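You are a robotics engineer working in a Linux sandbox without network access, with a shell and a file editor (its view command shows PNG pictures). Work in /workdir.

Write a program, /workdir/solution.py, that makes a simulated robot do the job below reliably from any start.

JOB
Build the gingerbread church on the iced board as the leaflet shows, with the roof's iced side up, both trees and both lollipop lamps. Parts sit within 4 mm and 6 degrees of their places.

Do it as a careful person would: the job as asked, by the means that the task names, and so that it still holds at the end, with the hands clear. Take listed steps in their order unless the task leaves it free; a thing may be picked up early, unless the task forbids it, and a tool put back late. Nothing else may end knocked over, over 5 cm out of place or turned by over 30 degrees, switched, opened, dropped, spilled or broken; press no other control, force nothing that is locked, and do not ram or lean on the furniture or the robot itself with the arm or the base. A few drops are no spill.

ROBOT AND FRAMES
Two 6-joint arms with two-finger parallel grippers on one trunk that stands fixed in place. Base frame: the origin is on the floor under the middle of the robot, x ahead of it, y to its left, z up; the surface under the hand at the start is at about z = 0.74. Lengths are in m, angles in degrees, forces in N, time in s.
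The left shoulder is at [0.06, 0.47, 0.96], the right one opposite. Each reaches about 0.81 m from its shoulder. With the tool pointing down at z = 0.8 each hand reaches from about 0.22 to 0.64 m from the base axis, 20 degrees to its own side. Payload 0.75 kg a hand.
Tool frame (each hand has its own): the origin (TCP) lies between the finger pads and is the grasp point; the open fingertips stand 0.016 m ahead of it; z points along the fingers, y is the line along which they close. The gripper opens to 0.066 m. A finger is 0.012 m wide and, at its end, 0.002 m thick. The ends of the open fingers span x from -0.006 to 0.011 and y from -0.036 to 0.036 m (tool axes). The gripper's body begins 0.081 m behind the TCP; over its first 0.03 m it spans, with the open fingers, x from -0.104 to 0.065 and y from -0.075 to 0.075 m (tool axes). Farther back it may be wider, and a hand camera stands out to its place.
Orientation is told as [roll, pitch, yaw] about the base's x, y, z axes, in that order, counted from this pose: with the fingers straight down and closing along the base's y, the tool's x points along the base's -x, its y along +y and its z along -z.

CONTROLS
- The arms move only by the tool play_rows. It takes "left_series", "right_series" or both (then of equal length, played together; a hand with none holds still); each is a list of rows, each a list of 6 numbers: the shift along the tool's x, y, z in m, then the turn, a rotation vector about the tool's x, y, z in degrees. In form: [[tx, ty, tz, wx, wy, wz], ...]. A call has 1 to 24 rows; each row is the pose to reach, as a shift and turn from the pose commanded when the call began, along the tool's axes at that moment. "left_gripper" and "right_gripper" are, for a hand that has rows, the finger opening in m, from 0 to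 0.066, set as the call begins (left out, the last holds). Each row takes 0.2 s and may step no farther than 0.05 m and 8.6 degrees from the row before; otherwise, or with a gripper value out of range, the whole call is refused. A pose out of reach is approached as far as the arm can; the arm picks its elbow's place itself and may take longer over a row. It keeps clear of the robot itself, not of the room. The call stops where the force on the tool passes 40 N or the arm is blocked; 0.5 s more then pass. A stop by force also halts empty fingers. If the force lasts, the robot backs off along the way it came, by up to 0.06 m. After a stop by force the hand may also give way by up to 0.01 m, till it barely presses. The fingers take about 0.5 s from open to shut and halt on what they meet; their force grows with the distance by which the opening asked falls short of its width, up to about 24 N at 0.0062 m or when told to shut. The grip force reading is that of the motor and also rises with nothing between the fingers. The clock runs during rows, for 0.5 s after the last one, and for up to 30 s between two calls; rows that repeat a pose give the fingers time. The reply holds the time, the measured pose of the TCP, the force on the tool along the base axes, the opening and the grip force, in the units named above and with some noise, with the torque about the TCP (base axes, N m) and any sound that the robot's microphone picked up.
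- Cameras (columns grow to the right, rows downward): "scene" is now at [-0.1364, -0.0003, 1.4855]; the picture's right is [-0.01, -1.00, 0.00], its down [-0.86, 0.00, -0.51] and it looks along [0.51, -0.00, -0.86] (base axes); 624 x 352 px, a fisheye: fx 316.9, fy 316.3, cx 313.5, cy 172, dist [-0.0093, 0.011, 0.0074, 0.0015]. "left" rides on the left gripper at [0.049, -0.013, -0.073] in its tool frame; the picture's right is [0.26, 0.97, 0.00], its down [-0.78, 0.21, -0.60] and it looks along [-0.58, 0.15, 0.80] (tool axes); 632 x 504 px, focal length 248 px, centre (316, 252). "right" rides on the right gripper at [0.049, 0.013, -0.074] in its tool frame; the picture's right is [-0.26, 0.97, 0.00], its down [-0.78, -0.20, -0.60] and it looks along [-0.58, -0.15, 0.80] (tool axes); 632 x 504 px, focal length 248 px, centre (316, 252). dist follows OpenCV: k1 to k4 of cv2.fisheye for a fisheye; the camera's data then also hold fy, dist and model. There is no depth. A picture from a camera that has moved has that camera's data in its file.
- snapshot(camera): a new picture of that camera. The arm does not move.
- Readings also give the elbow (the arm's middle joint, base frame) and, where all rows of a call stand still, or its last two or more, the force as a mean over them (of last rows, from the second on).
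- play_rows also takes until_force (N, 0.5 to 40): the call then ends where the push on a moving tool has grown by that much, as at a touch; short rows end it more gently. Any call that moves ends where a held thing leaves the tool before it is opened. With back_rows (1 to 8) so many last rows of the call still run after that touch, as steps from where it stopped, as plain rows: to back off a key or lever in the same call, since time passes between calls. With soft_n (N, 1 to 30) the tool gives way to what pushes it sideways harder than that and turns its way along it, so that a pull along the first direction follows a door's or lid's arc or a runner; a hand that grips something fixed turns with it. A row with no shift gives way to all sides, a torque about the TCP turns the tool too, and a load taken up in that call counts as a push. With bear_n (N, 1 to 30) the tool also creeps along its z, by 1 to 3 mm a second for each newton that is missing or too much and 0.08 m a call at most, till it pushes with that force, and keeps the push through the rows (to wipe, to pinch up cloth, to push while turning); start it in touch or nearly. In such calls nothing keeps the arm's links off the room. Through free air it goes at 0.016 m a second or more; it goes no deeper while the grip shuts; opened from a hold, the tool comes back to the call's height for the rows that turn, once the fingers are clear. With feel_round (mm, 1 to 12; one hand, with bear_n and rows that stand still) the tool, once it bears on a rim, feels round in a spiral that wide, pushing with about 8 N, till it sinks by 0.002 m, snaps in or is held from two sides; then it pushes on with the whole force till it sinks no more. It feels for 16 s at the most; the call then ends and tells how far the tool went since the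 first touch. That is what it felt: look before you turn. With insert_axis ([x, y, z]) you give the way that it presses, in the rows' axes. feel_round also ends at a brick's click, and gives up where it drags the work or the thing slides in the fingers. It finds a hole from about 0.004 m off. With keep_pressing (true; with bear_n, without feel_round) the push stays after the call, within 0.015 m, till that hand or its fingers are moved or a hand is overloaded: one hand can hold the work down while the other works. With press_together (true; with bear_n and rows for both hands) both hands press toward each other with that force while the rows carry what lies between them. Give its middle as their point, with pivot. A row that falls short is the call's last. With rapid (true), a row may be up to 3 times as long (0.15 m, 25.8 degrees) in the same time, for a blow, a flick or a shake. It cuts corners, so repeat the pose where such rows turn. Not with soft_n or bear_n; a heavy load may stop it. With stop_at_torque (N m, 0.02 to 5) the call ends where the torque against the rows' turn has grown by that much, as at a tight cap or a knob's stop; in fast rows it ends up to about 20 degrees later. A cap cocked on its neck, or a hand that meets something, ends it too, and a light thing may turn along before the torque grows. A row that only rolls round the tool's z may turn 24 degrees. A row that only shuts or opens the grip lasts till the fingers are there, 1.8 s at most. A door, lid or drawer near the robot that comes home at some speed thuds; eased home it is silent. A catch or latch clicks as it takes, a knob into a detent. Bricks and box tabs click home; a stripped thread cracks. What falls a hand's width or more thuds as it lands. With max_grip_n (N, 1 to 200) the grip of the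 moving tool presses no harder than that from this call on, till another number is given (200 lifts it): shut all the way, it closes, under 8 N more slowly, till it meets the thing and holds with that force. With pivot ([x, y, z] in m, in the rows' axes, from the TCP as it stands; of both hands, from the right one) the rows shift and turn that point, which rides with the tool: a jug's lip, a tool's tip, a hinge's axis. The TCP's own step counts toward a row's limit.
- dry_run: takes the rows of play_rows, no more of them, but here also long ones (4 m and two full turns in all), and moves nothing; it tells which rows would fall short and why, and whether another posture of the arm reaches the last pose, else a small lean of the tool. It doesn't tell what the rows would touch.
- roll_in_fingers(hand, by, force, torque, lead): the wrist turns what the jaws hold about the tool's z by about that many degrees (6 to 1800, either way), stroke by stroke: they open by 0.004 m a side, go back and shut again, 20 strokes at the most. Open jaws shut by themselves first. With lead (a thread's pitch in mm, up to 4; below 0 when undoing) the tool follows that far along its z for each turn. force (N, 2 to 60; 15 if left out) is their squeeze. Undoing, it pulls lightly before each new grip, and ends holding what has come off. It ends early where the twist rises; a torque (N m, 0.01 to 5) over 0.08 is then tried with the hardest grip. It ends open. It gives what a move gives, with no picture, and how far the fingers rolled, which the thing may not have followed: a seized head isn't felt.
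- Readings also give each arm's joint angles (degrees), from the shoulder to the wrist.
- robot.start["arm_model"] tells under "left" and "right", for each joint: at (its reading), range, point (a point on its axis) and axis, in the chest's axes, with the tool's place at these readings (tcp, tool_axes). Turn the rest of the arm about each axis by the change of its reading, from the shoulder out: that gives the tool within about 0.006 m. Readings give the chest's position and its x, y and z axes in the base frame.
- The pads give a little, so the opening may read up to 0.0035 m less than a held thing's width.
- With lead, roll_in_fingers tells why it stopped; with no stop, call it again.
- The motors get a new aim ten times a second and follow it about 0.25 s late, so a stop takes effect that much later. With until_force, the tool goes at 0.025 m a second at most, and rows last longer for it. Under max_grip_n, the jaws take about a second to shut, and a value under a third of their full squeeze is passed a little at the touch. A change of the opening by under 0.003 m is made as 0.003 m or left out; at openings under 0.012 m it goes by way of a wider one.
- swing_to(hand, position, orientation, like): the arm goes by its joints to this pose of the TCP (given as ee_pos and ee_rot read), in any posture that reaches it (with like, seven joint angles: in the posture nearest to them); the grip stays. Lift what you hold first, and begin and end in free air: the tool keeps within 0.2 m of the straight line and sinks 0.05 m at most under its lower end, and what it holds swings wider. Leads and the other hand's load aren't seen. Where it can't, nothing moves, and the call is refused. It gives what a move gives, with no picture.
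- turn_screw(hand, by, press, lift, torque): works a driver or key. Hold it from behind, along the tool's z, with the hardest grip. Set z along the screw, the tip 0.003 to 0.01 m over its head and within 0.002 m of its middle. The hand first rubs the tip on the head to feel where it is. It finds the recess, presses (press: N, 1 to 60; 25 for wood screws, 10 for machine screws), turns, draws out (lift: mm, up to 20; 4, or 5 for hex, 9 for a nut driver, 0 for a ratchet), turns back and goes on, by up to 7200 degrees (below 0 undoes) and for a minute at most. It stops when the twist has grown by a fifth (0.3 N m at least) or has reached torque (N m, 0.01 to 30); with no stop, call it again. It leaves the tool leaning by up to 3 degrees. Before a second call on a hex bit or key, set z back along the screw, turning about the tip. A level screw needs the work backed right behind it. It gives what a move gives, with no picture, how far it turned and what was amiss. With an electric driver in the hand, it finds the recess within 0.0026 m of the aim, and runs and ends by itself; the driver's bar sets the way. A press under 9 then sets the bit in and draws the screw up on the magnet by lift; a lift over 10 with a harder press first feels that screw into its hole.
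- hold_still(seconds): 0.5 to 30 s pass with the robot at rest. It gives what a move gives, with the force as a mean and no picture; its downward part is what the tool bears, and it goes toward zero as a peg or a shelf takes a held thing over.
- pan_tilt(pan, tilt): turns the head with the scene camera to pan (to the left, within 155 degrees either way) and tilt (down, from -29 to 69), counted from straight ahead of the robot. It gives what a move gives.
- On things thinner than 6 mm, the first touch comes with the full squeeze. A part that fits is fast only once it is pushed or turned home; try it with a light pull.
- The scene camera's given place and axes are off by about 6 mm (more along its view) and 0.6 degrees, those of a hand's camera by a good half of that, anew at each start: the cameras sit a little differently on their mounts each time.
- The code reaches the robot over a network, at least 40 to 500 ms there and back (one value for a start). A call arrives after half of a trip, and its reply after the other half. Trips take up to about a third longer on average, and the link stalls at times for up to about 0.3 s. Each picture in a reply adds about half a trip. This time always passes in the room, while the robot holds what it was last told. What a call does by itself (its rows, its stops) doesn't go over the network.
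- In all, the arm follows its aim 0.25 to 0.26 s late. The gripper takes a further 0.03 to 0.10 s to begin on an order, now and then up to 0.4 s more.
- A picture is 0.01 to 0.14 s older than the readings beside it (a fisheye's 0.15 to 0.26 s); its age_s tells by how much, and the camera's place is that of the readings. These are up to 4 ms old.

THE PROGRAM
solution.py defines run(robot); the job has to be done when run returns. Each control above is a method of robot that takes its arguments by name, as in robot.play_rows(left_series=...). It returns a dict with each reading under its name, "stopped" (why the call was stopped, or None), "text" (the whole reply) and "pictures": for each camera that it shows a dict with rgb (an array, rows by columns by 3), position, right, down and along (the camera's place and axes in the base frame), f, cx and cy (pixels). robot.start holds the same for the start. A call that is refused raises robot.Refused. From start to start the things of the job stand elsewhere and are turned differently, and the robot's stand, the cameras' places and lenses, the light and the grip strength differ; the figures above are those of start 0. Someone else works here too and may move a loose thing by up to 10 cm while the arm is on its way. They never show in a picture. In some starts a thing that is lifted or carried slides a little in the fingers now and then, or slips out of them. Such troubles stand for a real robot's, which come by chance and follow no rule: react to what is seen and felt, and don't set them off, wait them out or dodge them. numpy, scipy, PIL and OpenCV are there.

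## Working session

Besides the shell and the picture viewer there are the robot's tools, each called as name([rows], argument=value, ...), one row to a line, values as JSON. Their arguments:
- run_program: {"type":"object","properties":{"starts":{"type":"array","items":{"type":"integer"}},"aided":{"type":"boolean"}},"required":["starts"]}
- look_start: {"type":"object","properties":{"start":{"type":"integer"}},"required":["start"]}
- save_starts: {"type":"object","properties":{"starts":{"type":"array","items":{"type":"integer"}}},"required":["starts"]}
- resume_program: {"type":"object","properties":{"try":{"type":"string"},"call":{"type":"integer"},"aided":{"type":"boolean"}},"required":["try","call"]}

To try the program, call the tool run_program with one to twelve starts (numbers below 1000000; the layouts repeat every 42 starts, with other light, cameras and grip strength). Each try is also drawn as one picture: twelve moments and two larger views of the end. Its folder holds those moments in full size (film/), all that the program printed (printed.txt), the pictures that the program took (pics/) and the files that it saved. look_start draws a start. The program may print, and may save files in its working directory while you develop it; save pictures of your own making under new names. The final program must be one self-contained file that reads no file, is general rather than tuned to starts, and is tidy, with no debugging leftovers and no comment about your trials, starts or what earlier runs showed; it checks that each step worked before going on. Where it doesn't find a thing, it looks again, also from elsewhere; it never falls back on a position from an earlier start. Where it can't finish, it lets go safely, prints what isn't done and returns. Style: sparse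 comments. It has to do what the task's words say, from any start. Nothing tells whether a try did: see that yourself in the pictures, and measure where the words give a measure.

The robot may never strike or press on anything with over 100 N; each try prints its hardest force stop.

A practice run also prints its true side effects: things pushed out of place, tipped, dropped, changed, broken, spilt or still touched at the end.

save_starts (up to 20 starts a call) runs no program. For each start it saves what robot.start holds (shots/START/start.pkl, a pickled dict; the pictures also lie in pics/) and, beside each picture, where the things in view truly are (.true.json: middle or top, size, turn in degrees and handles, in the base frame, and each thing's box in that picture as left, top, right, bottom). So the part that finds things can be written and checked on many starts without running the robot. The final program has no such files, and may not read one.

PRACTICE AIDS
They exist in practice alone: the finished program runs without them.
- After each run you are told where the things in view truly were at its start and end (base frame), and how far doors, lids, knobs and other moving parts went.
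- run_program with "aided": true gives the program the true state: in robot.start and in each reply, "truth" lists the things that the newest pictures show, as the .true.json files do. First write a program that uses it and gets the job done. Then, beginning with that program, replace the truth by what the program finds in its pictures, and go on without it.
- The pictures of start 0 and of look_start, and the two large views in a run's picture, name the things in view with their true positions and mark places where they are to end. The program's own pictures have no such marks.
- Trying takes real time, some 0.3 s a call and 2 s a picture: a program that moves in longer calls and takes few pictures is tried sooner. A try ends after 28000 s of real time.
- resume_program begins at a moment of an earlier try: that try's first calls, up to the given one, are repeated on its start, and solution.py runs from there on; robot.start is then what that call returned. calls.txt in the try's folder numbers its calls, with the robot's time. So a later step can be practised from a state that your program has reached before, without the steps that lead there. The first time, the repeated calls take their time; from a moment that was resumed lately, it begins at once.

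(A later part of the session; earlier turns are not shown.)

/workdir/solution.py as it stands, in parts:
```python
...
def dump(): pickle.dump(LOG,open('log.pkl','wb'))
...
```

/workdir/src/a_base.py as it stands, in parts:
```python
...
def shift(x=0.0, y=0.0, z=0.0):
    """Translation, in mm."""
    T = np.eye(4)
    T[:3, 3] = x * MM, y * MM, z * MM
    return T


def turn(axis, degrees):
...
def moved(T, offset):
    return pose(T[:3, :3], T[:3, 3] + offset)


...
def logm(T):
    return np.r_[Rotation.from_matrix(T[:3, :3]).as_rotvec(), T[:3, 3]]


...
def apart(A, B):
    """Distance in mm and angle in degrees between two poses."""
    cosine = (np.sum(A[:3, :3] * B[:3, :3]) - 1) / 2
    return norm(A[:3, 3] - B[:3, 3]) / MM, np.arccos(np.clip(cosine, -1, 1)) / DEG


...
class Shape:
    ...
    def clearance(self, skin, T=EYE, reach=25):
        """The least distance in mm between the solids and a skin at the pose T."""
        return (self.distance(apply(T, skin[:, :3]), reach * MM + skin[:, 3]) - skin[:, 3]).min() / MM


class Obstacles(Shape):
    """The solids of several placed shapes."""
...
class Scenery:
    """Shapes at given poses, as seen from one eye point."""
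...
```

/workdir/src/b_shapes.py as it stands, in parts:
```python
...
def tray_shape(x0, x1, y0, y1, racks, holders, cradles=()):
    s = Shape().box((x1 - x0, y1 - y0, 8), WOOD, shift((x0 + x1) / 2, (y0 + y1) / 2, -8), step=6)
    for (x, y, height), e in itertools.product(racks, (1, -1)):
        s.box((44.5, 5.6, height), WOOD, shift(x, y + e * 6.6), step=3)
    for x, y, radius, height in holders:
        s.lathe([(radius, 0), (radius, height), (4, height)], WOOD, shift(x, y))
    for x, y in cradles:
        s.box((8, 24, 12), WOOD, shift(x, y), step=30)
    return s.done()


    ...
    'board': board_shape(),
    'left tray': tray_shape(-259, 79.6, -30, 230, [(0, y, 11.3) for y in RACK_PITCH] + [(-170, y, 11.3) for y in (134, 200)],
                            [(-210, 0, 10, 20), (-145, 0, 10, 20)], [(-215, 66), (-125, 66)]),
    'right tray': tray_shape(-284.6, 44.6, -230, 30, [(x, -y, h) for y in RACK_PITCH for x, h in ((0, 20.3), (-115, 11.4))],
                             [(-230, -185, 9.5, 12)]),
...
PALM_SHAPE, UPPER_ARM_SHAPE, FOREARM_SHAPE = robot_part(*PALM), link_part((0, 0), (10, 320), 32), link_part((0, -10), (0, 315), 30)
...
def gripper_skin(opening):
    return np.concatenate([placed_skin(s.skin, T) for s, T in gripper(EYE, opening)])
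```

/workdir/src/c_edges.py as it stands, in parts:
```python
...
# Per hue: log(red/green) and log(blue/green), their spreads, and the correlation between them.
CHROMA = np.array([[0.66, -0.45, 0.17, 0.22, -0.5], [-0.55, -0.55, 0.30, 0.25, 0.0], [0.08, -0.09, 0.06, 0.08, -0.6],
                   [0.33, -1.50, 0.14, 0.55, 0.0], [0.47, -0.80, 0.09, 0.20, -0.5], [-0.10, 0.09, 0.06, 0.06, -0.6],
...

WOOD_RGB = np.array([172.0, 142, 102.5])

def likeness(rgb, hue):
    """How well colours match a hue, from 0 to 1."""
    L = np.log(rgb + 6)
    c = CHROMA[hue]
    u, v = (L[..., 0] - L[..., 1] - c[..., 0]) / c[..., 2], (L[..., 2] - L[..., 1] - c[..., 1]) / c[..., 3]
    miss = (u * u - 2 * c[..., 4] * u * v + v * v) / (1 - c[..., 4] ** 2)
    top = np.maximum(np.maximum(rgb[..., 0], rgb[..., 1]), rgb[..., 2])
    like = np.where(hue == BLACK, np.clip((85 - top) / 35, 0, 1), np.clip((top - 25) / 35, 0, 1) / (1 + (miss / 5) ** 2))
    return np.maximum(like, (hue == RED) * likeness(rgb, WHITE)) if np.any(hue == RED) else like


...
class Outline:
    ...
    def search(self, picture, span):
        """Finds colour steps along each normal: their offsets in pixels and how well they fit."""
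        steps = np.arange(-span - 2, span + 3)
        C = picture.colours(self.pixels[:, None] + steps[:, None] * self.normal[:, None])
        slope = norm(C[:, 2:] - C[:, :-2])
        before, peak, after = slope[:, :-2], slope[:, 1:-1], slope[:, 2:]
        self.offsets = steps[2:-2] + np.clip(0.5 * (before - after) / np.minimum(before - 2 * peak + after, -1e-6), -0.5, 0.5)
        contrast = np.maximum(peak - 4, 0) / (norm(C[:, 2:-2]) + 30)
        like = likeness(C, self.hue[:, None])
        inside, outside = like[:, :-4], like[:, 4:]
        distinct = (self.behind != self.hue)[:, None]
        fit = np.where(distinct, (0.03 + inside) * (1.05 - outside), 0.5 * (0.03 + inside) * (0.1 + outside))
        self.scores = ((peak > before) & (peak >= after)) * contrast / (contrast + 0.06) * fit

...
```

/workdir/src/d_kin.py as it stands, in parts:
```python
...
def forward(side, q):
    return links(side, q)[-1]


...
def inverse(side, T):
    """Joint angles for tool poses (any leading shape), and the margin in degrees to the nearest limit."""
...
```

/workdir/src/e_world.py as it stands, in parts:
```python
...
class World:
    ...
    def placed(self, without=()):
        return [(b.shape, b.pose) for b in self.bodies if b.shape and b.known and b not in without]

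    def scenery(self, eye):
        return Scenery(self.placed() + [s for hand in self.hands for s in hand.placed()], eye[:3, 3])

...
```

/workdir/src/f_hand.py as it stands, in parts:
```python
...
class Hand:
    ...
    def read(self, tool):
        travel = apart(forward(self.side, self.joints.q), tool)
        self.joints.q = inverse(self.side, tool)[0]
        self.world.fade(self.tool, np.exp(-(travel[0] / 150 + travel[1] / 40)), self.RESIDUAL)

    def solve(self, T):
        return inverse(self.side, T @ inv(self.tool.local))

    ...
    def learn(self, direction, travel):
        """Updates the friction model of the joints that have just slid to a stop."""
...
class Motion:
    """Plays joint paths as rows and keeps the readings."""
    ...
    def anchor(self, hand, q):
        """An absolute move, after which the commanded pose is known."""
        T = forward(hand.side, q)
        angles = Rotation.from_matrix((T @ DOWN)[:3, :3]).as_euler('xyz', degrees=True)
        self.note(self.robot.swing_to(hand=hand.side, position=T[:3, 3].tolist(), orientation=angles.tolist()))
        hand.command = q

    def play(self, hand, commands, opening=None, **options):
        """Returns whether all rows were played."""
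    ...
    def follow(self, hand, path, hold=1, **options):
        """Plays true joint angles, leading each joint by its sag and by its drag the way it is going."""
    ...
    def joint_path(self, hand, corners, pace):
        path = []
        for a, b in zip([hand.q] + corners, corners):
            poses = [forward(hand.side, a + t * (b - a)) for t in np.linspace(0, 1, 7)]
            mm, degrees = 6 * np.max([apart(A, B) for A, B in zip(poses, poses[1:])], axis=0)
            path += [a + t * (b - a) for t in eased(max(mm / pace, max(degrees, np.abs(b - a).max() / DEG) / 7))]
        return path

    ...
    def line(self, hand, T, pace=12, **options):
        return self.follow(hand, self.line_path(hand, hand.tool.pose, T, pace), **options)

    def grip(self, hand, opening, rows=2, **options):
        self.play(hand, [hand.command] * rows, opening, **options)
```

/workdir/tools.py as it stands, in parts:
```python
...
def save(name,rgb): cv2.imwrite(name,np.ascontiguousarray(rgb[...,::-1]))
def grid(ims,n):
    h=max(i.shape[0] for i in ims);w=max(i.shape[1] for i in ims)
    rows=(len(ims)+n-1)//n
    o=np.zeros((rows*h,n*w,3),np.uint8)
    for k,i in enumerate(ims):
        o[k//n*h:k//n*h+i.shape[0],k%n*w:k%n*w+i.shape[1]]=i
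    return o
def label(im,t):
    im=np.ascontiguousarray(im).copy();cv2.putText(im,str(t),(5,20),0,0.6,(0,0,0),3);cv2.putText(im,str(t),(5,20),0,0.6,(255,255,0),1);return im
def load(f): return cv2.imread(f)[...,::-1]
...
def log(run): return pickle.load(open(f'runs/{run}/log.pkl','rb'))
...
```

View /workdir/tmp/a.png

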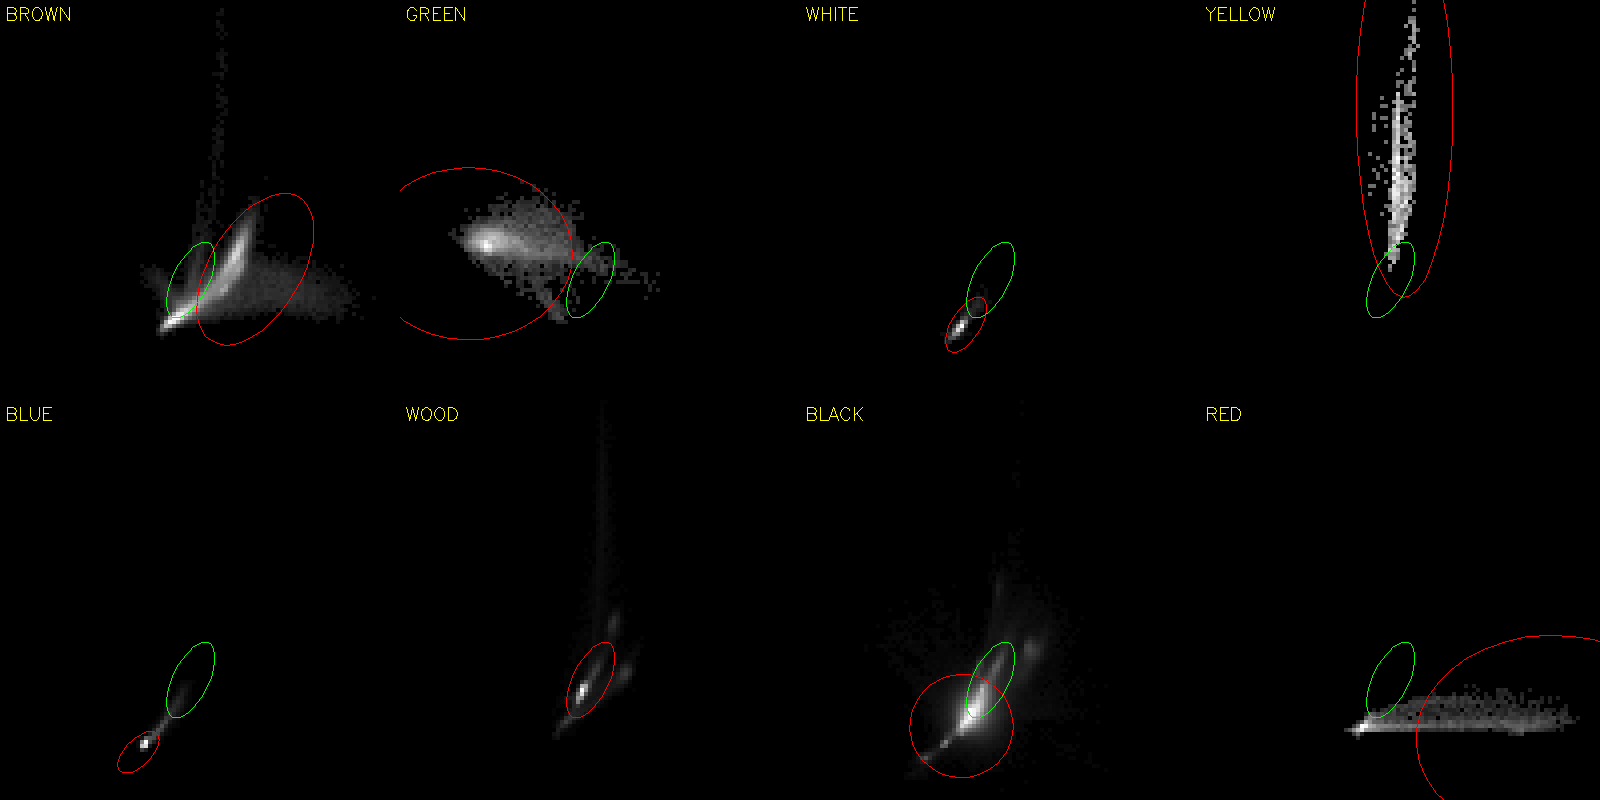

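```bash
cd /workdir && python3 - <<'E'
p='/workdir/src/c_edges.py';s=open(p).read()
a=s.index("CHROMA = ");b=s.index("WOOD_RGB = ")
s=s[:a]+'''CHROMA = np.array([[0.53, -0.42, 0.10, 0.17, -0.6], [-0.40, -0.62, 0.18, 0.17, 0.0], [0.055, -0.095, 0.04, 0.055, -0.7],
                   [0.31, -1.65, 0.08, 0.45, -0.3], [0.42, -0.80, 0.055, 0.13, -0.6], [-0.06, 0.03, 0.03, 0.04, -0.6],
                   [0.21, -0.36, 0.045, 0.09, -0.8], [0.12, -0.16, 0.15, 0.15, 0.0], [1.00, -0.12, 0.30, 0.15, 0.0],
                   [0.00, 0.00, 9.00, 9.00, 0.0]], np.float32)
'''+s[b:]
s=s.replace('''        self.scores = ((peak''','''        lit = 1.02 - likeness(C, BLACK) * (self.behind != BLACK)[:, None]
        fit *= lit[:, 4:]
        self.scores = ((peak''')
s=s.replace('''    like = np.where(hue == BLACK, np.clip((85 - top) / 35, 0, 1), np.clip((top - 25) / 35, 0, 1) / (1 + (miss / 5) ** 2))
''','''    like = np.where(hue == BLACK, np.clip((95 - top) / 35, 0, 1), np.clip((top - 18) / 25, 0, 1)) / (1 + (miss / 5) ** 2)
''')
open(p,'w').write(s)
p='/workdir/src/b_shapes.py';s=open(p).read()
s=s.replace('''shift((x0 + x1) / 2, (y0 + y1) / 2, -8), step=6)
''','''shift((x0 + x1) / 2, (y0 + y1) / 2, -8))
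    s.samples = []
''').replace("tray_shape(-259, 79.6","tray_shape(-247, 79.6").replace("tray_shape(-284.6,","tray_shape(-280,")
open(p,'w').write(s)
p='/workdir/src/e_world.py';s=open(p).read()
s=s.replace('''        return Scenery(self.placed() + [s for hand in self.hands for s in hand.placed()], eye[:3, 3])''','''        robot = [(s, T) for hand in self.hands for s, T in hand.placed() if s is not PALM_SHAPE or apart(T, eye)[0] > 120]
        return Scenery(self.placed() + robot, eye[:3, 3])''')
open(p,'w').write(s)
E
cat > build.py <<'E'
import glob,sys
src=''.join(open(f).read() for f in sorted(glob.glob('/workdir/src/*.py')))
for extra in sys.argv[1:]: src+='\n\n'+open(extra).read()
open('/workdir/solution.py','w').write(src)
E
cat > exp.py <<'E'
import pickle
def run(robot):
    M=Motion(robot);L,R=M.hands
    A=shift(330,0,1020)@turn('x',-55)@DOWN@turn('z',-90)
    print([inverse('left',shift(330,0,1020)@turn('x',-55)@DOWN@turn('z',k))[1] for k in (0,90,-90,180)])
    M.anchor(R,inverse('right',shift(330,-220,1050)@DOWN)[0])
    M.anchor(L,inverse('left',A)[0]);M.grip(L,6)
    out=[]
    for ang,roll,off in itertools.product((45,60,75,90,120,150,180),(0,180,90),(0,20)):
        B=A@shift(0,0,5)@turn('y',ang)@turn('z',roll)
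        if (B[:3,2]@[0,1,0])<(A@turn('y',-ang))[:3,2]@[0,1,0]: B=A@shift(0,0,5)@turn('y',-ang)@turn('z',roll)
        B=moved(B,A[:3,2]*off*MM)
        P=[B@shift(z=-d) for d in np.linspace(115,0,24)]
        m=inverse('right',np.array(P))[1]
        if m.min()<0: print(ang,roll,off,'unreach');continue
        o=inv(forward('right',R.command));rows=[np.r_[t[3:],t[:3]/DEG].tolist() for t in (logm(o@T) for T in P)]
        r=robot.dry_run(right_series=rows,right_gripper=0.02)
        ob=Obstacles(L.placed());cl=[round(ob.clearance(gripper_skin(66),T,60)) for T in P]
        out.append((ang,roll,off,r['text'],cl))
        if len(out)<3: print(r)
    pickle.dump(out,open('log.pkl','wb'))
E
python3 build.py exp.py
```

```text
(no output)
```

run_program(starts=[35], aided=true)

```text
start 35: the program ran to its end; ended at 8 s after 33 calls; force stops 0; side effects: none; picture: runs/015_start35/film.png
truly, at the start (base frame, m): iced cake board middle [0.409, 0.14, 0.751], turned -90.0 degrees; gingerbread gable middle [0.46, 0.53, 0.804], turned 0.0 degrees; nave wall middle [0.46, 0.396, 0.781], turned 0.0 degrees; roof panel middle [0.29, 0.53, 0.785], turned 0.0 degrees; tower wall middle [0.482, -0.058, 0.81], turned -1.0 degrees; tower wall middle [0.481, -0.192, 0.81], turned -1.0 degrees; cookie tree half middle [0.367, -0.057, 0.779], turned -1.0 degrees; cookie tree half middle [0.366, -0.191, 0.785], turned -1.0 degrees; lollipop middle [0.25, 0.33, 0.782], turned -90.0 degrees; gingerbread gable middle [0.46, 0.464, 0.804], turned 0.0 degrees; nave wall middle [0.46, 0.33, 0.781], turned 0.0 degrees; roof panel middle [0.29, 0.464, 0.785], turned 0.0 degrees; tower wall middle [0.481, -0.124, 0.81], turned -1.0 degrees; tower wall middle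 [0.48, -0.258, 0.81], turned -1.0 degrees; cookie tree half middle [0.366, -0.123, 0.779], turned -1.0 degrees; cookie tree half middle [0.365, -0.257, 0.785], turned -1.0 degrees
truly, at the end (base frame, m): iced cake board middle [0.409, 0.14, 0.751], turned -90.0 degrees; gingerbread gable middle [0.46, 0.53, 0.804], turned 0.0 degrees; nave wall middle [0.46, 0.396, 0.781], turned 0.0 degrees; roof panel middle [0.29, 0.53, 0.785], turned 0.0 degrees; tower wall middle [0.482, -0.058, 0.81], turned -1.0 degrees; tower wall middle [0.481, -0.192, 0.81], turned -1.0 degrees; cookie tree half middle [0.367, -0.057, 0.779], turned -1.0 degrees; cookie tree half middle [0.366, -0.191, 0.785], turned -1.0 degrees; lollipop middle [0.25, 0.33, 0.782], turned -90.0 degrees; gingerbread gable middle [0.46, 0.464, 0.804], turned 0.0 degrees; nave wall middle [0.46, 0.33, 0.781], turned 0.0 degrees; roof panel middle [0.29, 0.464, 0.785], turned 0.0 degrees; tower wall middle [0.481, -0.124, 0.81], turned -1.0 degrees; tower wall middle [0.48, -0.258, 0.81], turned -1.0 degrees; cookie tree half middle [0.366, -0.123, 0.779], turned -1.0 degrees; cookie tree half middle [0.365, -0.257, 0.785], turned -1.0 degrees
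'size': [0.052, 0.006, 0.074], 'yaw': -1.0, 'tilt': 0, 'foot_top_z': [0.748, 0.822]}], 'pictures': {}}
{'stopped': None, 'text': 'every row is in reach', 'every row is in reach': '', 'truth': [{'name': 'iced cake board', 'centre': [0.409, 0.14, 0.751], 'size': [0.28, 0.215, 0.023], 'yaw': -90.0, 'tilt': 0, 'foot_top_z': [0.74, 0.763]}, {'name': 'gingerbread gable', 'centre': [0.46, 0.53, 0.804], 'size': [0.126, 0.006, 0.112], 'yaw': 0.0, 'tilt': 0, 'foot_top_z': [0.748, 0.86]}, {'name': 'nave wall', 'centre': [0.46, 0.396, 0.781], 'size': [0.14, 0.006, 0.066], 'yaw': 0.0, 'tilt': 0, 'foot_top_z': [0.748, 0.814]}, {'name': 'roof panel', 'centre': [0.29, 0.53, 0.785], 'size': [0.146, 0.006, 0.074], 'yaw': 0.0, 'tilt': 0, 'foot_top_z': [0.748, 0.822]}, {'name': 'tower wall', 'centre': [0.482, -0.058, 0.81], 'size': [0.068, 0.006, 0.125], 'yaw': -1.0, 'tilt': 0, 'foot_top_z': [0.748, 0.873]}, {'name': 'tower wall', 'centre': [0.481, -0.192, 0.81], 'size': [0.068, 0.006, 0.125], 'yaw': -1.0, 'tilt': 0, 'foot_top_z': [0.748, 0.873]}, {'name': 'cookie tree half', 'centre': [0.367, -0.057, 0.779], 'size': [0.052, 0.006, 0.062], 'yaw': -1.0, 'tilt': 0, 'foot_top_z': [0.748, 0.81]}, {'name': 'cookie tree half', 'centre': [0.366, -0.191, 0.785], 'size': [0.052, 0.006, 0.074], 'yaw': -1.0, 'tilt': 0, 'foot_top_z': [0.748, 0.822]}, {'name': 'lollipop', 'centre': [0.25, 0.33, 0.782], 'size': [0.018, 0.018, 0.069], 'yaw': -90.0, 'tilt': 0, 'foot_top_z': [0.748, 0.817]}, {'name': 'gingerbread gable', 'centre': [0.46, 0.464, 0.804], 'size': [0.126, 0.006, 0.112], 'yaw': 0.0, 'tilt': 0, 'foot_top_z': [0.748, 0.86]}, {'name': 'nave wall', 'centre': [0.46, 0.33, 0.781], 'size': [0.14, 0.006, 0.066], 'yaw': 0.0, 'tilt': 0, 'foot_top_z': [0.748, 0.814]}, {'name': 'roof panel', 'centre': [0.29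, 0.464, 0.785], 'size': [0.146, 0.006, 0.074], 'yaw': 0.0, 'tilt': 0, 'foot_top_z': [0.748, 0.822]}, {'name': 'tower wall', 'centre': [0.481, -0.124, 0.81], 'size': [0.068, 0.006, 0.125], 'yaw': -1.0, 'tilt': 0, 'foot_top_z': [0.748, 0.873]}, {'name': 'tower wall', 'centre': [0.48, -0.258, 0.81], 'size': [0.068, 0.006, 0.125], 'yaw': -1.0, 'tilt': 0, 'foot_top_z': [0.748, 0.873]}, {'name': 'cookie tree half', 'centre': [0.366, -0.123, 0.779], 'size': [0.052, 0.006, 0.062], 'yaw': -1.0, 'tilt': 0, 'foot_top_z': [0.748, 0.81]}, {'name': 'cookie tree half', 'centre': [0.365, -0.257, 0.785], 'size': [0.052, 0.006, 0.074], 'yaw': -1.0, 'tilt': 0, 'foot_top_z': [0.748, 0.822]}], 'pictures': {}}
```

```bash
cd /workdir && head -c 300 runs/015_start35/printed.txt; echo; python3 -c "
import pickle
for a,r,o,t,cl in pickle.load(open('runs/015_start35/log.pkl','rb')): print(a,r,o,t[:230].replace('\n',' | '),cl[::4],cl[-1])
"
```

```text
[np.float64(27.19301318380993), np.float64(27.19301318380993), np.float64(27.19301318380993), np.float64(-1.0038550623665963)]
45 0 0 unreach
45 0 20 unreach
45 180 0 unreach
45 180 20 unreach
45 90 0 unreach
45 90 20 unreach
60 0 0 unreach
60 0 20 unreach
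60 180 0 unreach
60 180 20 unreach
60 90 0 
75 0 0 every row is in reach [47, 33, 28, 24, 15, 11] 1
75 0 20 every row is in reach [60, 60, 46, 33, 22, 6] -3
75 180 0 every row is in reach [41, 33, 26, 22, 12, 3] -11
75 180 20 every row is in reach [60, 60, 42, 30, 20, 3] 8
75 90 0 every row is in reach [26, 17, 11, 4, -4, -8] -12
75 90 20 every row is in reach [34, 28, 20, 15, -1, -6] -10
90 0 0 every row is in reach [60, 60, 51, 33, 18, 14] 11
90 0 20 every row is in reach [60, 60, 57, 37, 25, 22] 19
90 180 0 every row is in reach [60, 60, 43, 31, 15, 13] 8
90 180 20 every row is in reach [60, 60, 55, 36, 22, 21] 19
90 90 0 every row is in reach [42, 36, 22, 15, 5, -7] -9
90 90 20 every row is in reach [60, 52, 33, 27, 10, -6] -7
120 0 0 every row is in reach [60, 60, 49, 31, 22, 18] 15
120 0 20 every row is in reach [60, 60, 60, 35, 29, 26] 23
120 180 0 every row is in reach [60, 60, 51, 32, 19, 15] 12
120 180 20 every row is in reach [60, 60, 59, 37, 27, 23] 21
120 90 0 every row is in reach [60, 60, 45, 35, 22, 3] -7
120 90 20 every row is in reach [60, 60, 60, 47, 28, 8] -6
150 0 0 every row is in reach [60, 60, 37, 31, 25, 18] 13
150 0 20 every row is in reach [60, 60, 60, 40, 32, 26] 21
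150 180 0 every row is in reach [60, 60, 37, 30, 23, 17] 11
150 180 20 every row is in reach [60, 60, 60, 36, 31, 24] 19
150 90 0 every row is in reach [60, 60, 55, 38, 20, 18] 8
150 90 20 every row is in reach [60, 60, 60, 51, 37, 23] 13
180 0 0 every row is in reach [60, 60, 46, 33, 26, 18] 12
180 0 20 every row is in reach [60, 60, 60, 46, 33, 26] 20
180 180 0 every row is in reach [60, 60, 46, 33, 26, 18] 12
180 180 20 every row is in reach [60, 60, 60, 46, 33, 26] 20
180 90 0 every row is in reach [60, 60, 46, 33, 25, 18] 12
180 90 20 every row is in reach [60, 60, 60, 46, 33, 25] 20
```

```bash
cd /workdir && cat > exp.py <<'E'
import pickle
np.set_printoptions(suppress=True,linewidth=200,precision=2)
def run(robot):
    M=Motion(robot);L,R=M.hands
    A=shift(330,0,1020)@turn('x',-55)@DOWN@turn('z',-90)
    qh=inverse('right',shift(330,-220,1050)@DOWN)[0]
    M.anchor(R,qh)
    M.anchor(L,inverse('left',A)[0]);M.grip(L,6)
    o=inv(forward('right',R.command));t=logm(o@A@shift(z=-80)@turn('y',100))
    print(robot.dry_run(right_series=[np.r_[t[3:],t[:3]/DEG].tolist()])['text'])
    for ang,roll,off in ((75,180,20),(90,0,0),(150,90,20),(180,0,0)):
        B=A@shift(0,0,5)@turn('y',ang)@turn('z',roll)
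        if (B[:3,2]@[0,1,0])<(A@turn('y',-ang))[:3,2]@[0,1,0]: B=A@shift(0,0,5)@turn('y',-ang)@turn('z',roll)
        B=moved(B,A[:3,2]*off*MM)
        ok=M.follow(R,M.joint_path(R,[R.solve(B@shift(z=-130))[0]],40))
        ok2=M.line(R,B@shift(z=-8))
        print(ang,roll,ok,ok2,apart(R.tool.pose,B),M.reply['text'][:100] if not ok2 else '')
        M.line(R,B@shift(z=-130),30);M.follow(R,M.joint_path(R,[qh],40))
    rng=np.random.default_rng(1);out=[]
    for h,T0 in ((L,shift(400,140,930)@DOWN),(R,shift(380,-50,930)@turn('x',30)@DOWN@turn('z',90))):
        if h is R: M.follow(L,M.joint_path(L,[L.solve(shift(300,300,1050)@DOWN)[0]],40))
        M.follow(h,M.joint_path(h,[h.solve(T0)[0]],40))
        for k in range(10):
            T=moved(T0,rng.normal(size=3)*MM*(1.5 if k%3 else 0))
            if k%3==0: M.line(h,moved(T,[0,0,.04]));M.line(h,T)
            e=[]
            for it in range(4):
                err=h.solve(T)[0]-h.q;e.append('%s %.1f'%(((h.tool.pose-T)[:3,3]/MM).round(1),apart(h.tool.pose,T)[1]))
                d=np.sign(err)*(np.abs(err)>np.array([.03,.03,.04,.12,.1,.2])*DEG);q0=h.joints.q;c0=h.command
                c=np.where(d!=0,q0+err+h.lead[:,0]+d*h.lead[:,1],c0)
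                M.play(h,[c]*2);out.append((h.side,k,it,q0,c0,c,err,h.joints.q,h.lead.copy()))
                h.learn(d,h.joints.q-q0)
            print(k,*e)
        print(h.lead.T/DEG)
    pickle.dump(out,open('log.pkl','wb'))
E
python3 build.py exp.py
```

```text
(no output)
```

run_program(starts=[35], aided=true)

```text
start 35: the program ran to its end; ended at 200 s after 123 calls; force stops 0; side effects: none; picture: runs/016_start35/film.png
truly, at the start (base frame, m): iced cake board middle [0.409, 0.14, 0.751], turned -90.0 degrees; gingerbread gable middle [0.46, 0.53, 0.804], turned 0.0 degrees; nave wall middle [0.46, 0.396, 0.781], turned 0.0 degrees; roof panel middle [0.29, 0.53, 0.785], turned 0.0 degrees; tower wall middle [0.482, -0.058, 0.81], turned -1.0 degrees; tower wall middle [0.481, -0.192, 0.81], turned -1.0 degrees; cookie tree half middle [0.367, -0.057, 0.779], turned -1.0 degrees; cookie tree half middle [0.366, -0.191, 0.785], turned -1.0 degrees; lollipop middle [0.25, 0.33, 0.782], turned -90.0 degrees; gingerbread gable middle [0.46, 0.464, 0.804], turned 0.0 degrees; nave wall middle [0.46, 0.33, 0.781], turned 0.0 degrees; roof panel middle [0.29, 0.464, 0.785], turned 0.0 degrees; tower wall middle [0.481, -0.124, 0.81], turned -1.0 degrees; tower wall middle [0.48, -0.258, 0.81], turned -1.0 degrees; cookie tree half middle [0.366, -0.123, 0.779], turned -1.0 degrees; cookie tree half middle [0.365, -0.257, 0.785], turned -1.0 degrees
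truly, at the end (base frame, m): iced cake board middle [0.409, 0.14, 0.751], turned -90.0 degrees; gingerbread gable middle [0.46, 0.53, 0.804], turned 0.0 degrees; nave wall middle [0.46, 0.396, 0.781], turned 0.0 degrees; roof panel middle [0.29, 0.53, 0.785], turned 0.0 degrees; tower wall middle [0.482, -0.058, 0.81], turned -1.0 degrees; tower wall middle [0.481, -0.192, 0.81], turned -1.0 degrees; cookie tree half middle [0.367, -0.057, 0.779], turned -1.0 degrees; cookie tree half middle [0.366, -0.191, 0.785], turned -1.0 degrees; lollipop middle [0.25, 0.33, 0.782], turned -90.0 degrees; gingerbread gable middle [0.46, 0.464, 0.804], turned 0.0 degrees; nave wall middle [0.46, 0.33, 0.781], turned 0.0 degrees; roof panel middle [0.29, 0.464, 0.785], turned 0.0 degrees; tower wall middle [0.481, -0.124, 0.81], turned -1.0 degrees; tower wall middle [0.48, -0.258, 0.81], turned -1.0 degrees; cookie tree half middle [0.366, -0.123, 0.779], turned -1.0 degrees; cookie tree half middle [0.365, -0.257, 0.785], turned -1.0 degrees
right hand would fall short: row 1 (row 1: joint 5 at its end (1 is at the shoulder); short by 0.236 m and 133.0 degrees; no clear posture reaches the last pose from here)
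75 180 True True (np.float64(11.400194721774561), np.float64(0.3605550008181719)) 
90 0 True True (np.float64(7.677473270385379), np.float64(0.33598480465186437)) 
150 90 True True (np.float64(8.674826695361057), np.float64(0.3317413324367208)) 
180 0 True True (np.float64(11.222776436481452), np.float64(0.6117413112946753)) 
0 [ 1.5 -0.6  0.8] 0.2 [0.7 0.6 1. ] 0.4 [0.5 0.8 1.1] 0.3 [0.5 0.7 1.2] 0.3
1 [ 2.6 -0.8  0.5] 0.3 [0.5 1.  1. ] 0.1 [ 0.2  1.3 -1.5] 0.1 [ 0.2  1.1 -0.6] 0.2
2 [-0.9  1.4 -0.3] 0.2 [0.2 0.5 1.1] 0.1 [ 0.1  0.5 -0.3] 0.1 [ 0.2  0.4 -0.4] 0.2
3 [0.3 0.6 2.1] 0.4 [-0.2  0.9 -0.9] 0.4 [ 0.1  0.6 -0.5] 0.4 [ 0.1  0.6 -0.5] 0.4
4 [1.1 0.8 0.3] 0.4 [1.1 0.8 0.3] 0.3 [1.  0.8 0.3] 0.3 [0.7 1.1 0.4] 0.3
5 [-1.4  0.8  0.2] 0.3 [ 0.6  0.8 -0.5] 0.2 [1.3 0.4 0. ] 0.3 [1.3 0.4 0.2] 0.4
6 [1.7 0.5 1.7] 0.3 [1.  1.1 1.6] 0.3 [0.9 1.1 1.6] 0.3 [0.8 1.2 1.6] 0.3
7 [ 1.2 -0.7  0.1] 0.3 [ 0.6 -0.3 -1.3] 0.1 [ 0.1  0.2 -0.8] 0.1 [ 0.1  0.1 -0.6] 0.1
8 [3.7 4.9 1.2] 0.1 [ 1.6  1.3 -0.6] 0.2 [-0.5  1.3 -0.1] 0.3 [-0.1  0.8 -0. ] 0.3
9 [0.9 0.2 1.6] 0.1 [0.5 0.2 0. ] 0.2 [ 0.2  0.4 -1.3] 0.2 [ 0.2  0.4 -1.2] 0.2
[[ 0.1  -1.31 -0.27  0.07 -0.32  0.01]
 [ 0.29  0.62  0.37  0.07  0.09  0.16]]
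0 [-0.1  0.2  1.1] 0.5 [-0.5 -1.1 -3.5] 0.3 [1.5 0.1 0.8] 0.2 [ 0.3  0.2 -1.4] 0.1
1 [-3.2 -0.4 -1.5] 0.1 [-1.2  1.7  0. ] 0.4 [-1.2  1.5  0. ] 0.5 [-1.9  0.6 -2.5] 0.3
2 [3.  4.1 0. ] 0.2 [-0.6  0.5 -1.3] 0.3 [-0.6  0.4 -1.3] 0.3 [-0.6  0.3 -1.2] 0.3
3 [-0.6  0.1  2.2] 0.3 [ 1.2 -0.5  0. ] 0.5 [ 0.  -0.6 -0.3] 0.1 [-0.1 -0.3  0. ] 0.1
4 [0.2 1.2 0.2] 0.1 [-1.5 -0.5 -1. ] 0.3 [-1.2 -0.6 -0.8] 0.4 [ 0.  -0.6 -0.1] 0.3
5 [-0.4 -1.2  1.1] 0.1 [ 0.6 -0.4  1. ] 0.3 [-0.6  0.1 -0.9] 0.6 [0.4 0.3 0.6] 0.3
6 [0.2 0.5 1.5] 0.4 [0.3 0.  0.1] 0.5 [ 0.1  0.5 -0.1] 0.3 [-0.8 -0.3 -1.8] 0.3
7 [ 1.4 -1.4  0.5] 0.2 [ 0.4  0.1 -0. ] 0.5 [-0.6 -0.5 -0.1] 0.2 [-0.7  0.2  0.3] 0.1
8 [-2.4  4.2 -1.3] 0.1 [-2.5  0.7 -1.6] 0.7 [ 0.8 -0.2 -0.4] 0.2 [ 0.4 -0.4 -0.4] 0.3
9 [ 1.7 -0.4  2.6] 0.4 [ 1.7 -0.6  0.1] 0.3 [ 1.3 -0.5 -0.4] 0.3 [ 1.3 -0.2 -0.5] 0.1
[[-0.07 -1.14 -0.46  0.23 -0.29 -0.32]
 [ 0.22  0.63  0.43  0.02  0.03  0.25]]
```

```bash
cd /workdir && cat > t2.py <<'E'
from dev import *
D=pickle.load(open('runs/016_start35/log.pkl','rb'));ims=[]
for side in SIDES:
  for j in range(6):
    im=np.full((330,300,3),255,np.uint8);R=[d for d in D if d[0]==side]
    x=np.array([(d[5][j]-d[3][j])/DEG for d in R]);y=np.array([(d[7][j]-d[3][j])/DEG for d in R]);ch=np.array([d[5][j]!=d[4][j] for d in R])
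    c=R[-1][8][j,0]/DEG;P=lambda a,b:(int(150+(a-c)*120),int(165-b*240))
    for g in np.arange(-3,3,.2): cv2.line(im,P(g,-2),P(g,2),(230,230,230));cv2.line(im,P(-4,g/2),P(4,g/2),(230,230,230))
    cv2.line(im,P(-4,0),P(4,0),(0,0,0));cv2.line(im,P(c,-2),P(c,2),(0,0,0))
    for a,b,k in zip(x,y,ch): cv2.circle(im,P(a,b),2,(255,0,0) if k else (0,0,255),-1)
    ims.append(label(im,f'{side} j{j+1}'))
save('tmp/a.png',grid(ims,6))
E
python3 t2.py
```

```text
(no output)
```

View /workdir/tmp/a.png

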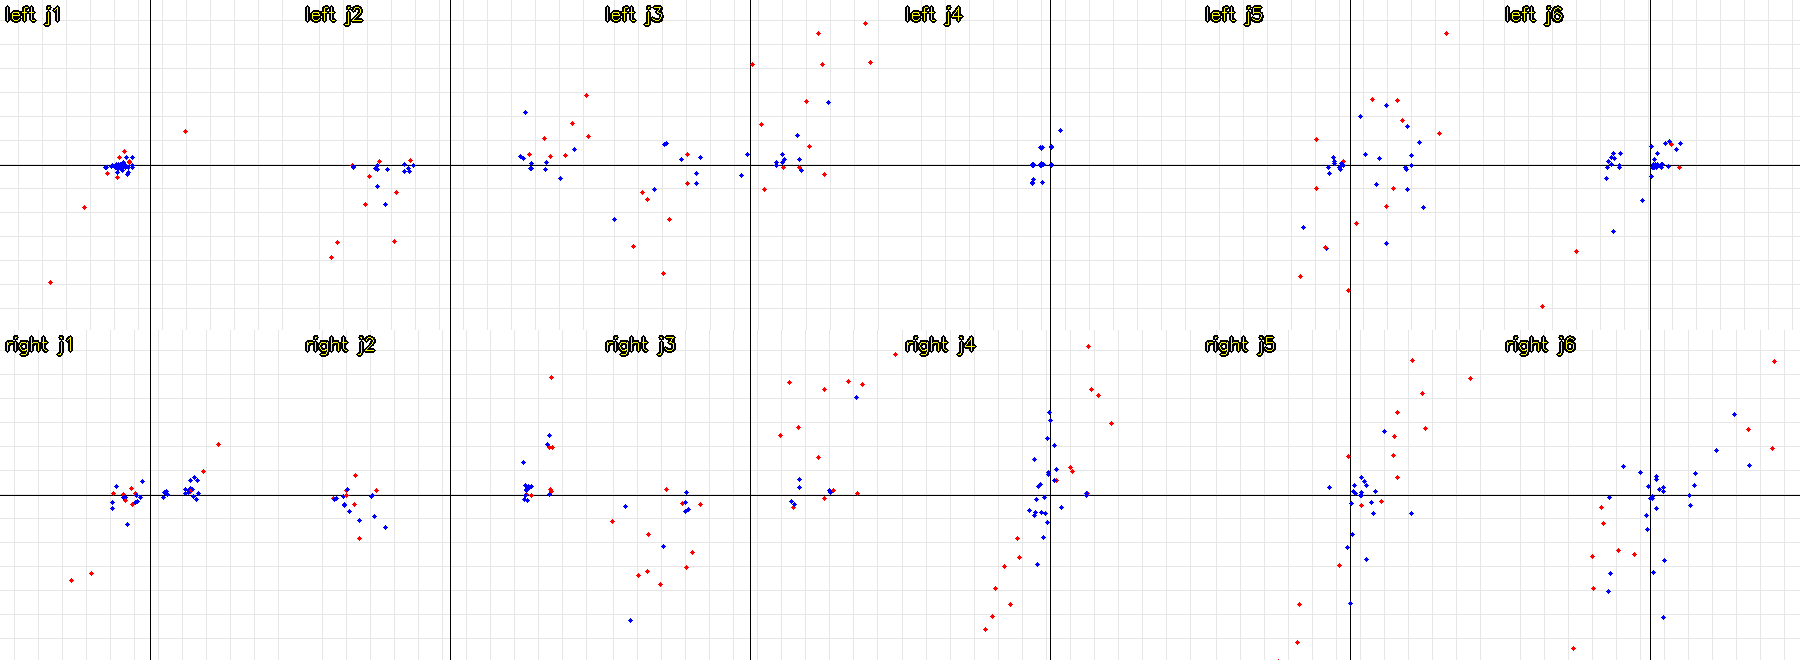

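```bash
cd /workdir && cat > t2.py <<'E'
from dev import *
D=pickle.load(open('runs/016_start35/log.pkl','rb'))
for side in SIDES[:1]:
    R=[d for d in D if d[0]==side]
    for d in R[:32]: print(d[1],d[2],'dcmd',(d[5]-d[4])[[0,1,2,4]]/DEG,'dq',(d[7]-d[3])[[0,1,2,4]]/DEG,'lead',(d[5]-d[7])[[0,1,2,4]]/DEG)
for side in SIDES:
    R=[d for d in D if d[0]==side]
    X=np.array([np.r_[(d[5]-d[7])[:3],(d[7]-d[3])[:3],(d[5]-d[4])[:3],DEG] for d in R])/DEG
    for j in (3,4,5):
        y=np.array([(d[5]-d[7])[j] for d in R])/DEG;w=np.linalg.lstsq(X,y,rcond=None)[0];print(side,j+1,w,y.std().round(2),(y-X@w).std().round(2))
E
python3 t2.py; sed -n 30,36p runs/016_start35/calls.txt | cut -c1-250
```

```text
0 0 dcmd [ 0.   -1.48  0.32  0.  ] dq [-0.02 -0.38  0.59 -0.35] lead [-0.1  -1.91  0.11 -0.16]
0 1 dcmd [ 0.    1.44 -0.9   0.28] dq [-0.    0.04 -0.08  0.18] lead [-0.1  -0.51 -0.72 -0.07]
0 2 dcmd [0. 0. 0. 0.] dq [-0.01  0.01 -0.03  0.03] lead [-0.1  -0.52 -0.68 -0.09]
0 3 dcmd [0. 0. 0. 0.] dq [ 0.03 -0.02  0.03 -0.08] lead [-0.13 -0.5  -0.71 -0.01]
1 0 dcmd [-0.05 -1.75  1.45  0.  ] dq [-0.05 -0.32  0.43  0.25] lead [-0.12 -1.92  0.3  -0.26]
1 1 dcmd [ 0.    1.28  0.03 -0.47] dq [ 0.    0.05  0.42 -0.47] lead [-0.12 -0.69 -0.09 -0.26]
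1 2 dcmd [ 0.    0.   -0.85  0.35] dq [ 0.01  0.03 -0.23  0.27] lead [-0.13 -0.72 -0.72 -0.18]
1 3 dcmd [0. 0. 0. 0.] dq [-0.01  0.04 -0.08  0.04] lead [-0.12 -0.76 -0.64 -0.23]
2 0 dcmd [ 0.05  0.23 -0.36  0.  ] dq [ 0.02  0.11 -0.45  0.2 ] lead [-0.08 -0.63 -0.54 -0.43]
2 1 dcmd [ 0.    0.    0.74 -0.09] dq [-0.04  0.01  0.26 -0.34] lead [-0.05 -0.64 -0.06 -0.17]
2 2 dcmd [ 0.    0.   -0.73  0.23] dq [ 0.03 -0.01  0.04 -0.1 ] lead [-0.08 -0.63 -0.84  0.15]
2 3 dcmd [0. 0. 0. 0.] dq [-0.01 -0.01  0.02 -0.01] lead [-0.07 -0.61 -0.86  0.16]
3 0 dcmd [-0.18  0.28 -0.86  0.34] dq [ 0.01  0.57 -0.34  0.55] lead [-0.08 -0.52 -0.9  -0.06]
3 1 dcmd [ 0.   -1.38  0.75 -0.31] dq [-0.03  0.01 -0.1   0.02] lead [-0.05 -1.91 -0.04 -0.39]
3 2 dcmd [0. 0. 0. 0.] dq [0. 0. 0. 0.] lead [-0.05 -1.91 -0.04 -0.39]
3 3 dcmd [0. 0. 0. 0.] dq [-0.01 -0.02  0.01  0.01] lead [-0.04 -1.89 -0.06 -0.4 ]
4 0 dcmd [-0.11 -0.08  0.28 -0.2 ] dq [ 0.03 -0.05  0.08 -0.1 ] lead [-0.19 -1.93  0.15 -0.49]
4 1 dcmd [0. 0. 0. 0.] dq [-0.01 -0.01  0.02 -0.01] lead [-0.18 -1.92  0.12 -0.48]
4 2 dcmd [0. 0. 0. 0.] dq [ 0.   -0.09  0.12 -0.04] lead [-0.18 -1.83 -0.   -0.45]
4 3 dcmd [0. 0. 0. 0.] dq [-0.01 -0.02  0.01  0.01] lead [-0.17 -1.81 -0.01 -0.46]
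5 0 dcmd [ 0.56  1.52 -1.11  0.2 ] dq [ 0.14  0.17 -0.14 -0.24] lead [ 0.25 -0.46 -0.98 -0.01]
5 1 dcmd [-0.37 -1.29  0.    0.  ] dq [ 0.06 -0.11  0.09 -0.33] lead [-0.17 -1.64 -1.07  0.31]
5 2 dcmd [0.   1.29 0.   0.12] dq [-0.03  0.04 -0.1   0.13] lead [-0.14 -0.39 -0.97  0.3 ]
5 3 dcmd [0. 0. 0. 0.] dq [-0.01 -0.06  0.09 -0.18] lead [-0.13 -0.33 -1.06  0.48]
6 0 dcmd [ 0.   -1.28  0.26 -0.19] dq [-0.01  0.02 -0.01  0.27] lead [-0.17 -1.66  0.02 -0.4 ]
6 1 dcmd [0. 0. 0. 0.] dq [-0.01 -0.01  0.02 -0.01] lead [-0.16 -1.64 -0.   -0.39]
6 2 dcmd [0. 0. 0. 0.] dq [ 0.   -0.03  0.05 -0.02] lead [-0.16 -1.62 -0.05 -0.37]
6 3 dcmd [0. 0. 0. 0.] dq [0. 0. 0. 0.] lead [-0.16 -1.62 -0.05 -0.37]
7 0 dcmd [ 0.   -0.4   0.35  0.05] dq [-0.01 -0.17  0.55 -0.52] lead [-0.15 -1.85 -0.24  0.2 ]
7 1 dcmd [0.   0.   0.07 0.  ] dq [ 0.   -0.16  0.17 -0.  ] lead [-0.15 -1.69 -0.34  0.2 ]
7 2 dcmd [0. 0. 0. 0.] dq [-0.01  0.   -0.05  0.04] lead [-0.14 -1.69 -0.29  0.16]
7 3 dcmd [0. 0. 0. 0.] dq [ 0.   -0.03  0.04 -0.02] lead [-0.14 -1.66 -0.34  0.18]
left 4 [ 0.04  0.09  0.09  0.15 -0.19 -0.04 -0.09 -0.04 -0.07  0.13] 0.06 0.04
left 5 [ 0.32 -0.15 -0.77  0.07 -0.04  0.55 -0.18  0.07  0.14 -0.6 ] 0.29 0.11
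left 6 [-0.99 -0.31 -0.28  0.76  0.85  0.12  0.21  0.09  0.18 -0.65] 0.19 0.13
right 4 [-0.17  0.11  0.3   0.69 -0.7  -0.19 -0.07 -0.05 -0.12  0.49] 0.16 0.12
right 5 [ 0.05 -0.05 -0.22  0.85  0.3   0.2  -0.19  0.06  0.07 -0.3 ] 0.19 0.14
right 6 [-0.37 -0.17 -0.4   0.32  0.72  0.41  0.2  -0.02 -0.05 -0.58] 0.29 0.24
30 87.7 s play_rows
31 88.7 s play_rows
32 89.7 s play_rows
33 90.6 s play_rows
34 91.6 s play_rows
35 92.6 s play_rows
36 93.5 s play_rows
```

```bash
cd /workdir && cat > exp.py <<'E'
import pickle
def run(robot):
    M=Motion(robot);L,R=M.hands
    M.anchor(R,inverse('right',shift(330,-300,1050)@DOWN)[0])
    q=inverse('left',shift(400,140,950)@turn('y',-15)@DOWN)[0]
    M.anchor(L,q);out=[]
    c0=q.copy()
    for j,amp,step in ((1,1.5,.15),(2,1.2,.12),(4,.8,.08),(0,.6,.06),(2,1.2,.6),(1,1.5,.75)):
        n=round(amp/step)
        for k in list(range(1,n+1))+list(range(n-1,-n-1,-1))+list(range(-n+1,1)):
            c=c0.copy();c[j]+=k*step*DEG;M.play(L,[c]*2);out.append((j,c,L.joints.q,M.reply['left_joint angles'],M.reply['left_ft_force'],M.reply['left_elbow']))
    pickle.dump(out,open('log.pkl','wb'))
E
python3 build.py exp.py
cat > t2.py <<'E'
from dev import *
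D=pickle.load(open(sorted(glob.glob('runs/*/log.pkl'))[-1],'rb'))
C=np.array([d[1] for d in D])/DEG;Q=np.array([d[2] for d in D])/DEG;ims=[]
for j in (0,1,2,3,4,5):
    im=np.full((200,1600,3),255,np.uint8);s=60 if j in(1,2) else 100
    for g in np.arange(-3,3,.2): cv2.line(im,(0,int(100-g*s)),(1600,int(100-g*s)),(230,230,230))
    for Y,col in ((C[:,j]-C[-1,j],(0,0,255)),(Q[:,j]-np.median(Q[:,j]),(255,0,0))):
        P=np.c_[np.arange(len(Y))*1590/len(Y),100-Y*s].astype(np.int32);cv2.polylines(im,[P],False,col,1)
        for p in P: cv2.circle(im,tuple(map(int,p)),2,col,-1)
    ims.append(label(im,f'j{j+1}'))
save('tmp/a.png',grid(ims,1))
E
```

```text
(no output)
```

run_program(starts=[35], aided=true)

```text
start 35: the program ran to its end; ended at 174 s after 178 calls; force stops 0; side effects: none; picture: runs/017_start35/film.png
truly, at the start (base frame, m): iced cake board middle [0.409, 0.14, 0.751], turned -90.0 degrees; gingerbread gable middle [0.46, 0.53, 0.804], turned 0.0 degrees; nave wall middle [0.46, 0.396, 0.781], turned 0.0 degrees; roof panel middle [0.29, 0.53, 0.785], turned 0.0 degrees; tower wall middle [0.482, -0.058, 0.81], turned -1.0 degrees; tower wall middle [0.481, -0.192, 0.81], turned -1.0 degrees; cookie tree half middle [0.367, -0.057, 0.779], turned -1.0 degrees; cookie tree half middle [0.366, -0.191, 0.785], turned -1.0 degrees; lollipop middle [0.25, 0.33, 0.782], turned -90.0 degrees; gingerbread gable middle [0.46, 0.464, 0.804], turned 0.0 degrees; nave wall middle [0.46, 0.33, 0.781], turned 0.0 degrees; roof panel middle [0.29, 0.464, 0.785], turned 0.0 degrees; tower wall middle [0.481, -0.124, 0.81], turned -1.0 degrees; tower wall middle [0.48, -0.258, 0.81], turned -1.0 degrees; cookie tree half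 middle [0.366, -0.123, 0.779], turned -1.0 degrees; cookie tree half middle [0.365, -0.257, 0.785], turned -1.0 degrees
truly, at the end (base frame, m): iced cake board middle [0.409, 0.14, 0.751], turned -90.0 degrees; gingerbread gable middle [0.46, 0.53, 0.804], turned 0.0 degrees; nave wall middle [0.46, 0.396, 0.781], turned 0.0 degrees; roof panel middle [0.29, 0.53, 0.785], turned 0.0 degrees; tower wall middle [0.482, -0.058, 0.81], turned -1.0 degrees; tower wall middle [0.481, -0.192, 0.81], turned -1.0 degrees; cookie tree half middle [0.367, -0.057, 0.779], turned -1.0 degrees; cookie tree half middle [0.366, -0.191, 0.785], turned -1.0 degrees; lollipop middle [0.25, 0.33, 0.782], turned -90.0 degrees; gingerbread gable middle [0.46, 0.464, 0.804], turned 0.0 degrees; nave wall middle [0.46, 0.33, 0.781], turned 0.0 degrees; roof panel middle [0.29, 0.464, 0.785], turned 0.0 degrees; tower wall middle [0.481, -0.124, 0.81], turned -1.0 degrees; tower wall middle [0.48, -0.258, 0.81], turned -1.0 degrees; cookie tree half middle [0.366, -0.123, 0.779], turned -1.0 degrees; cookie tree half middle [0.365, -0.257, 0.785], turned -1.0 degrees
```

```bash
cd /workdir && python3 t2.py
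```

```text
(no output)
```

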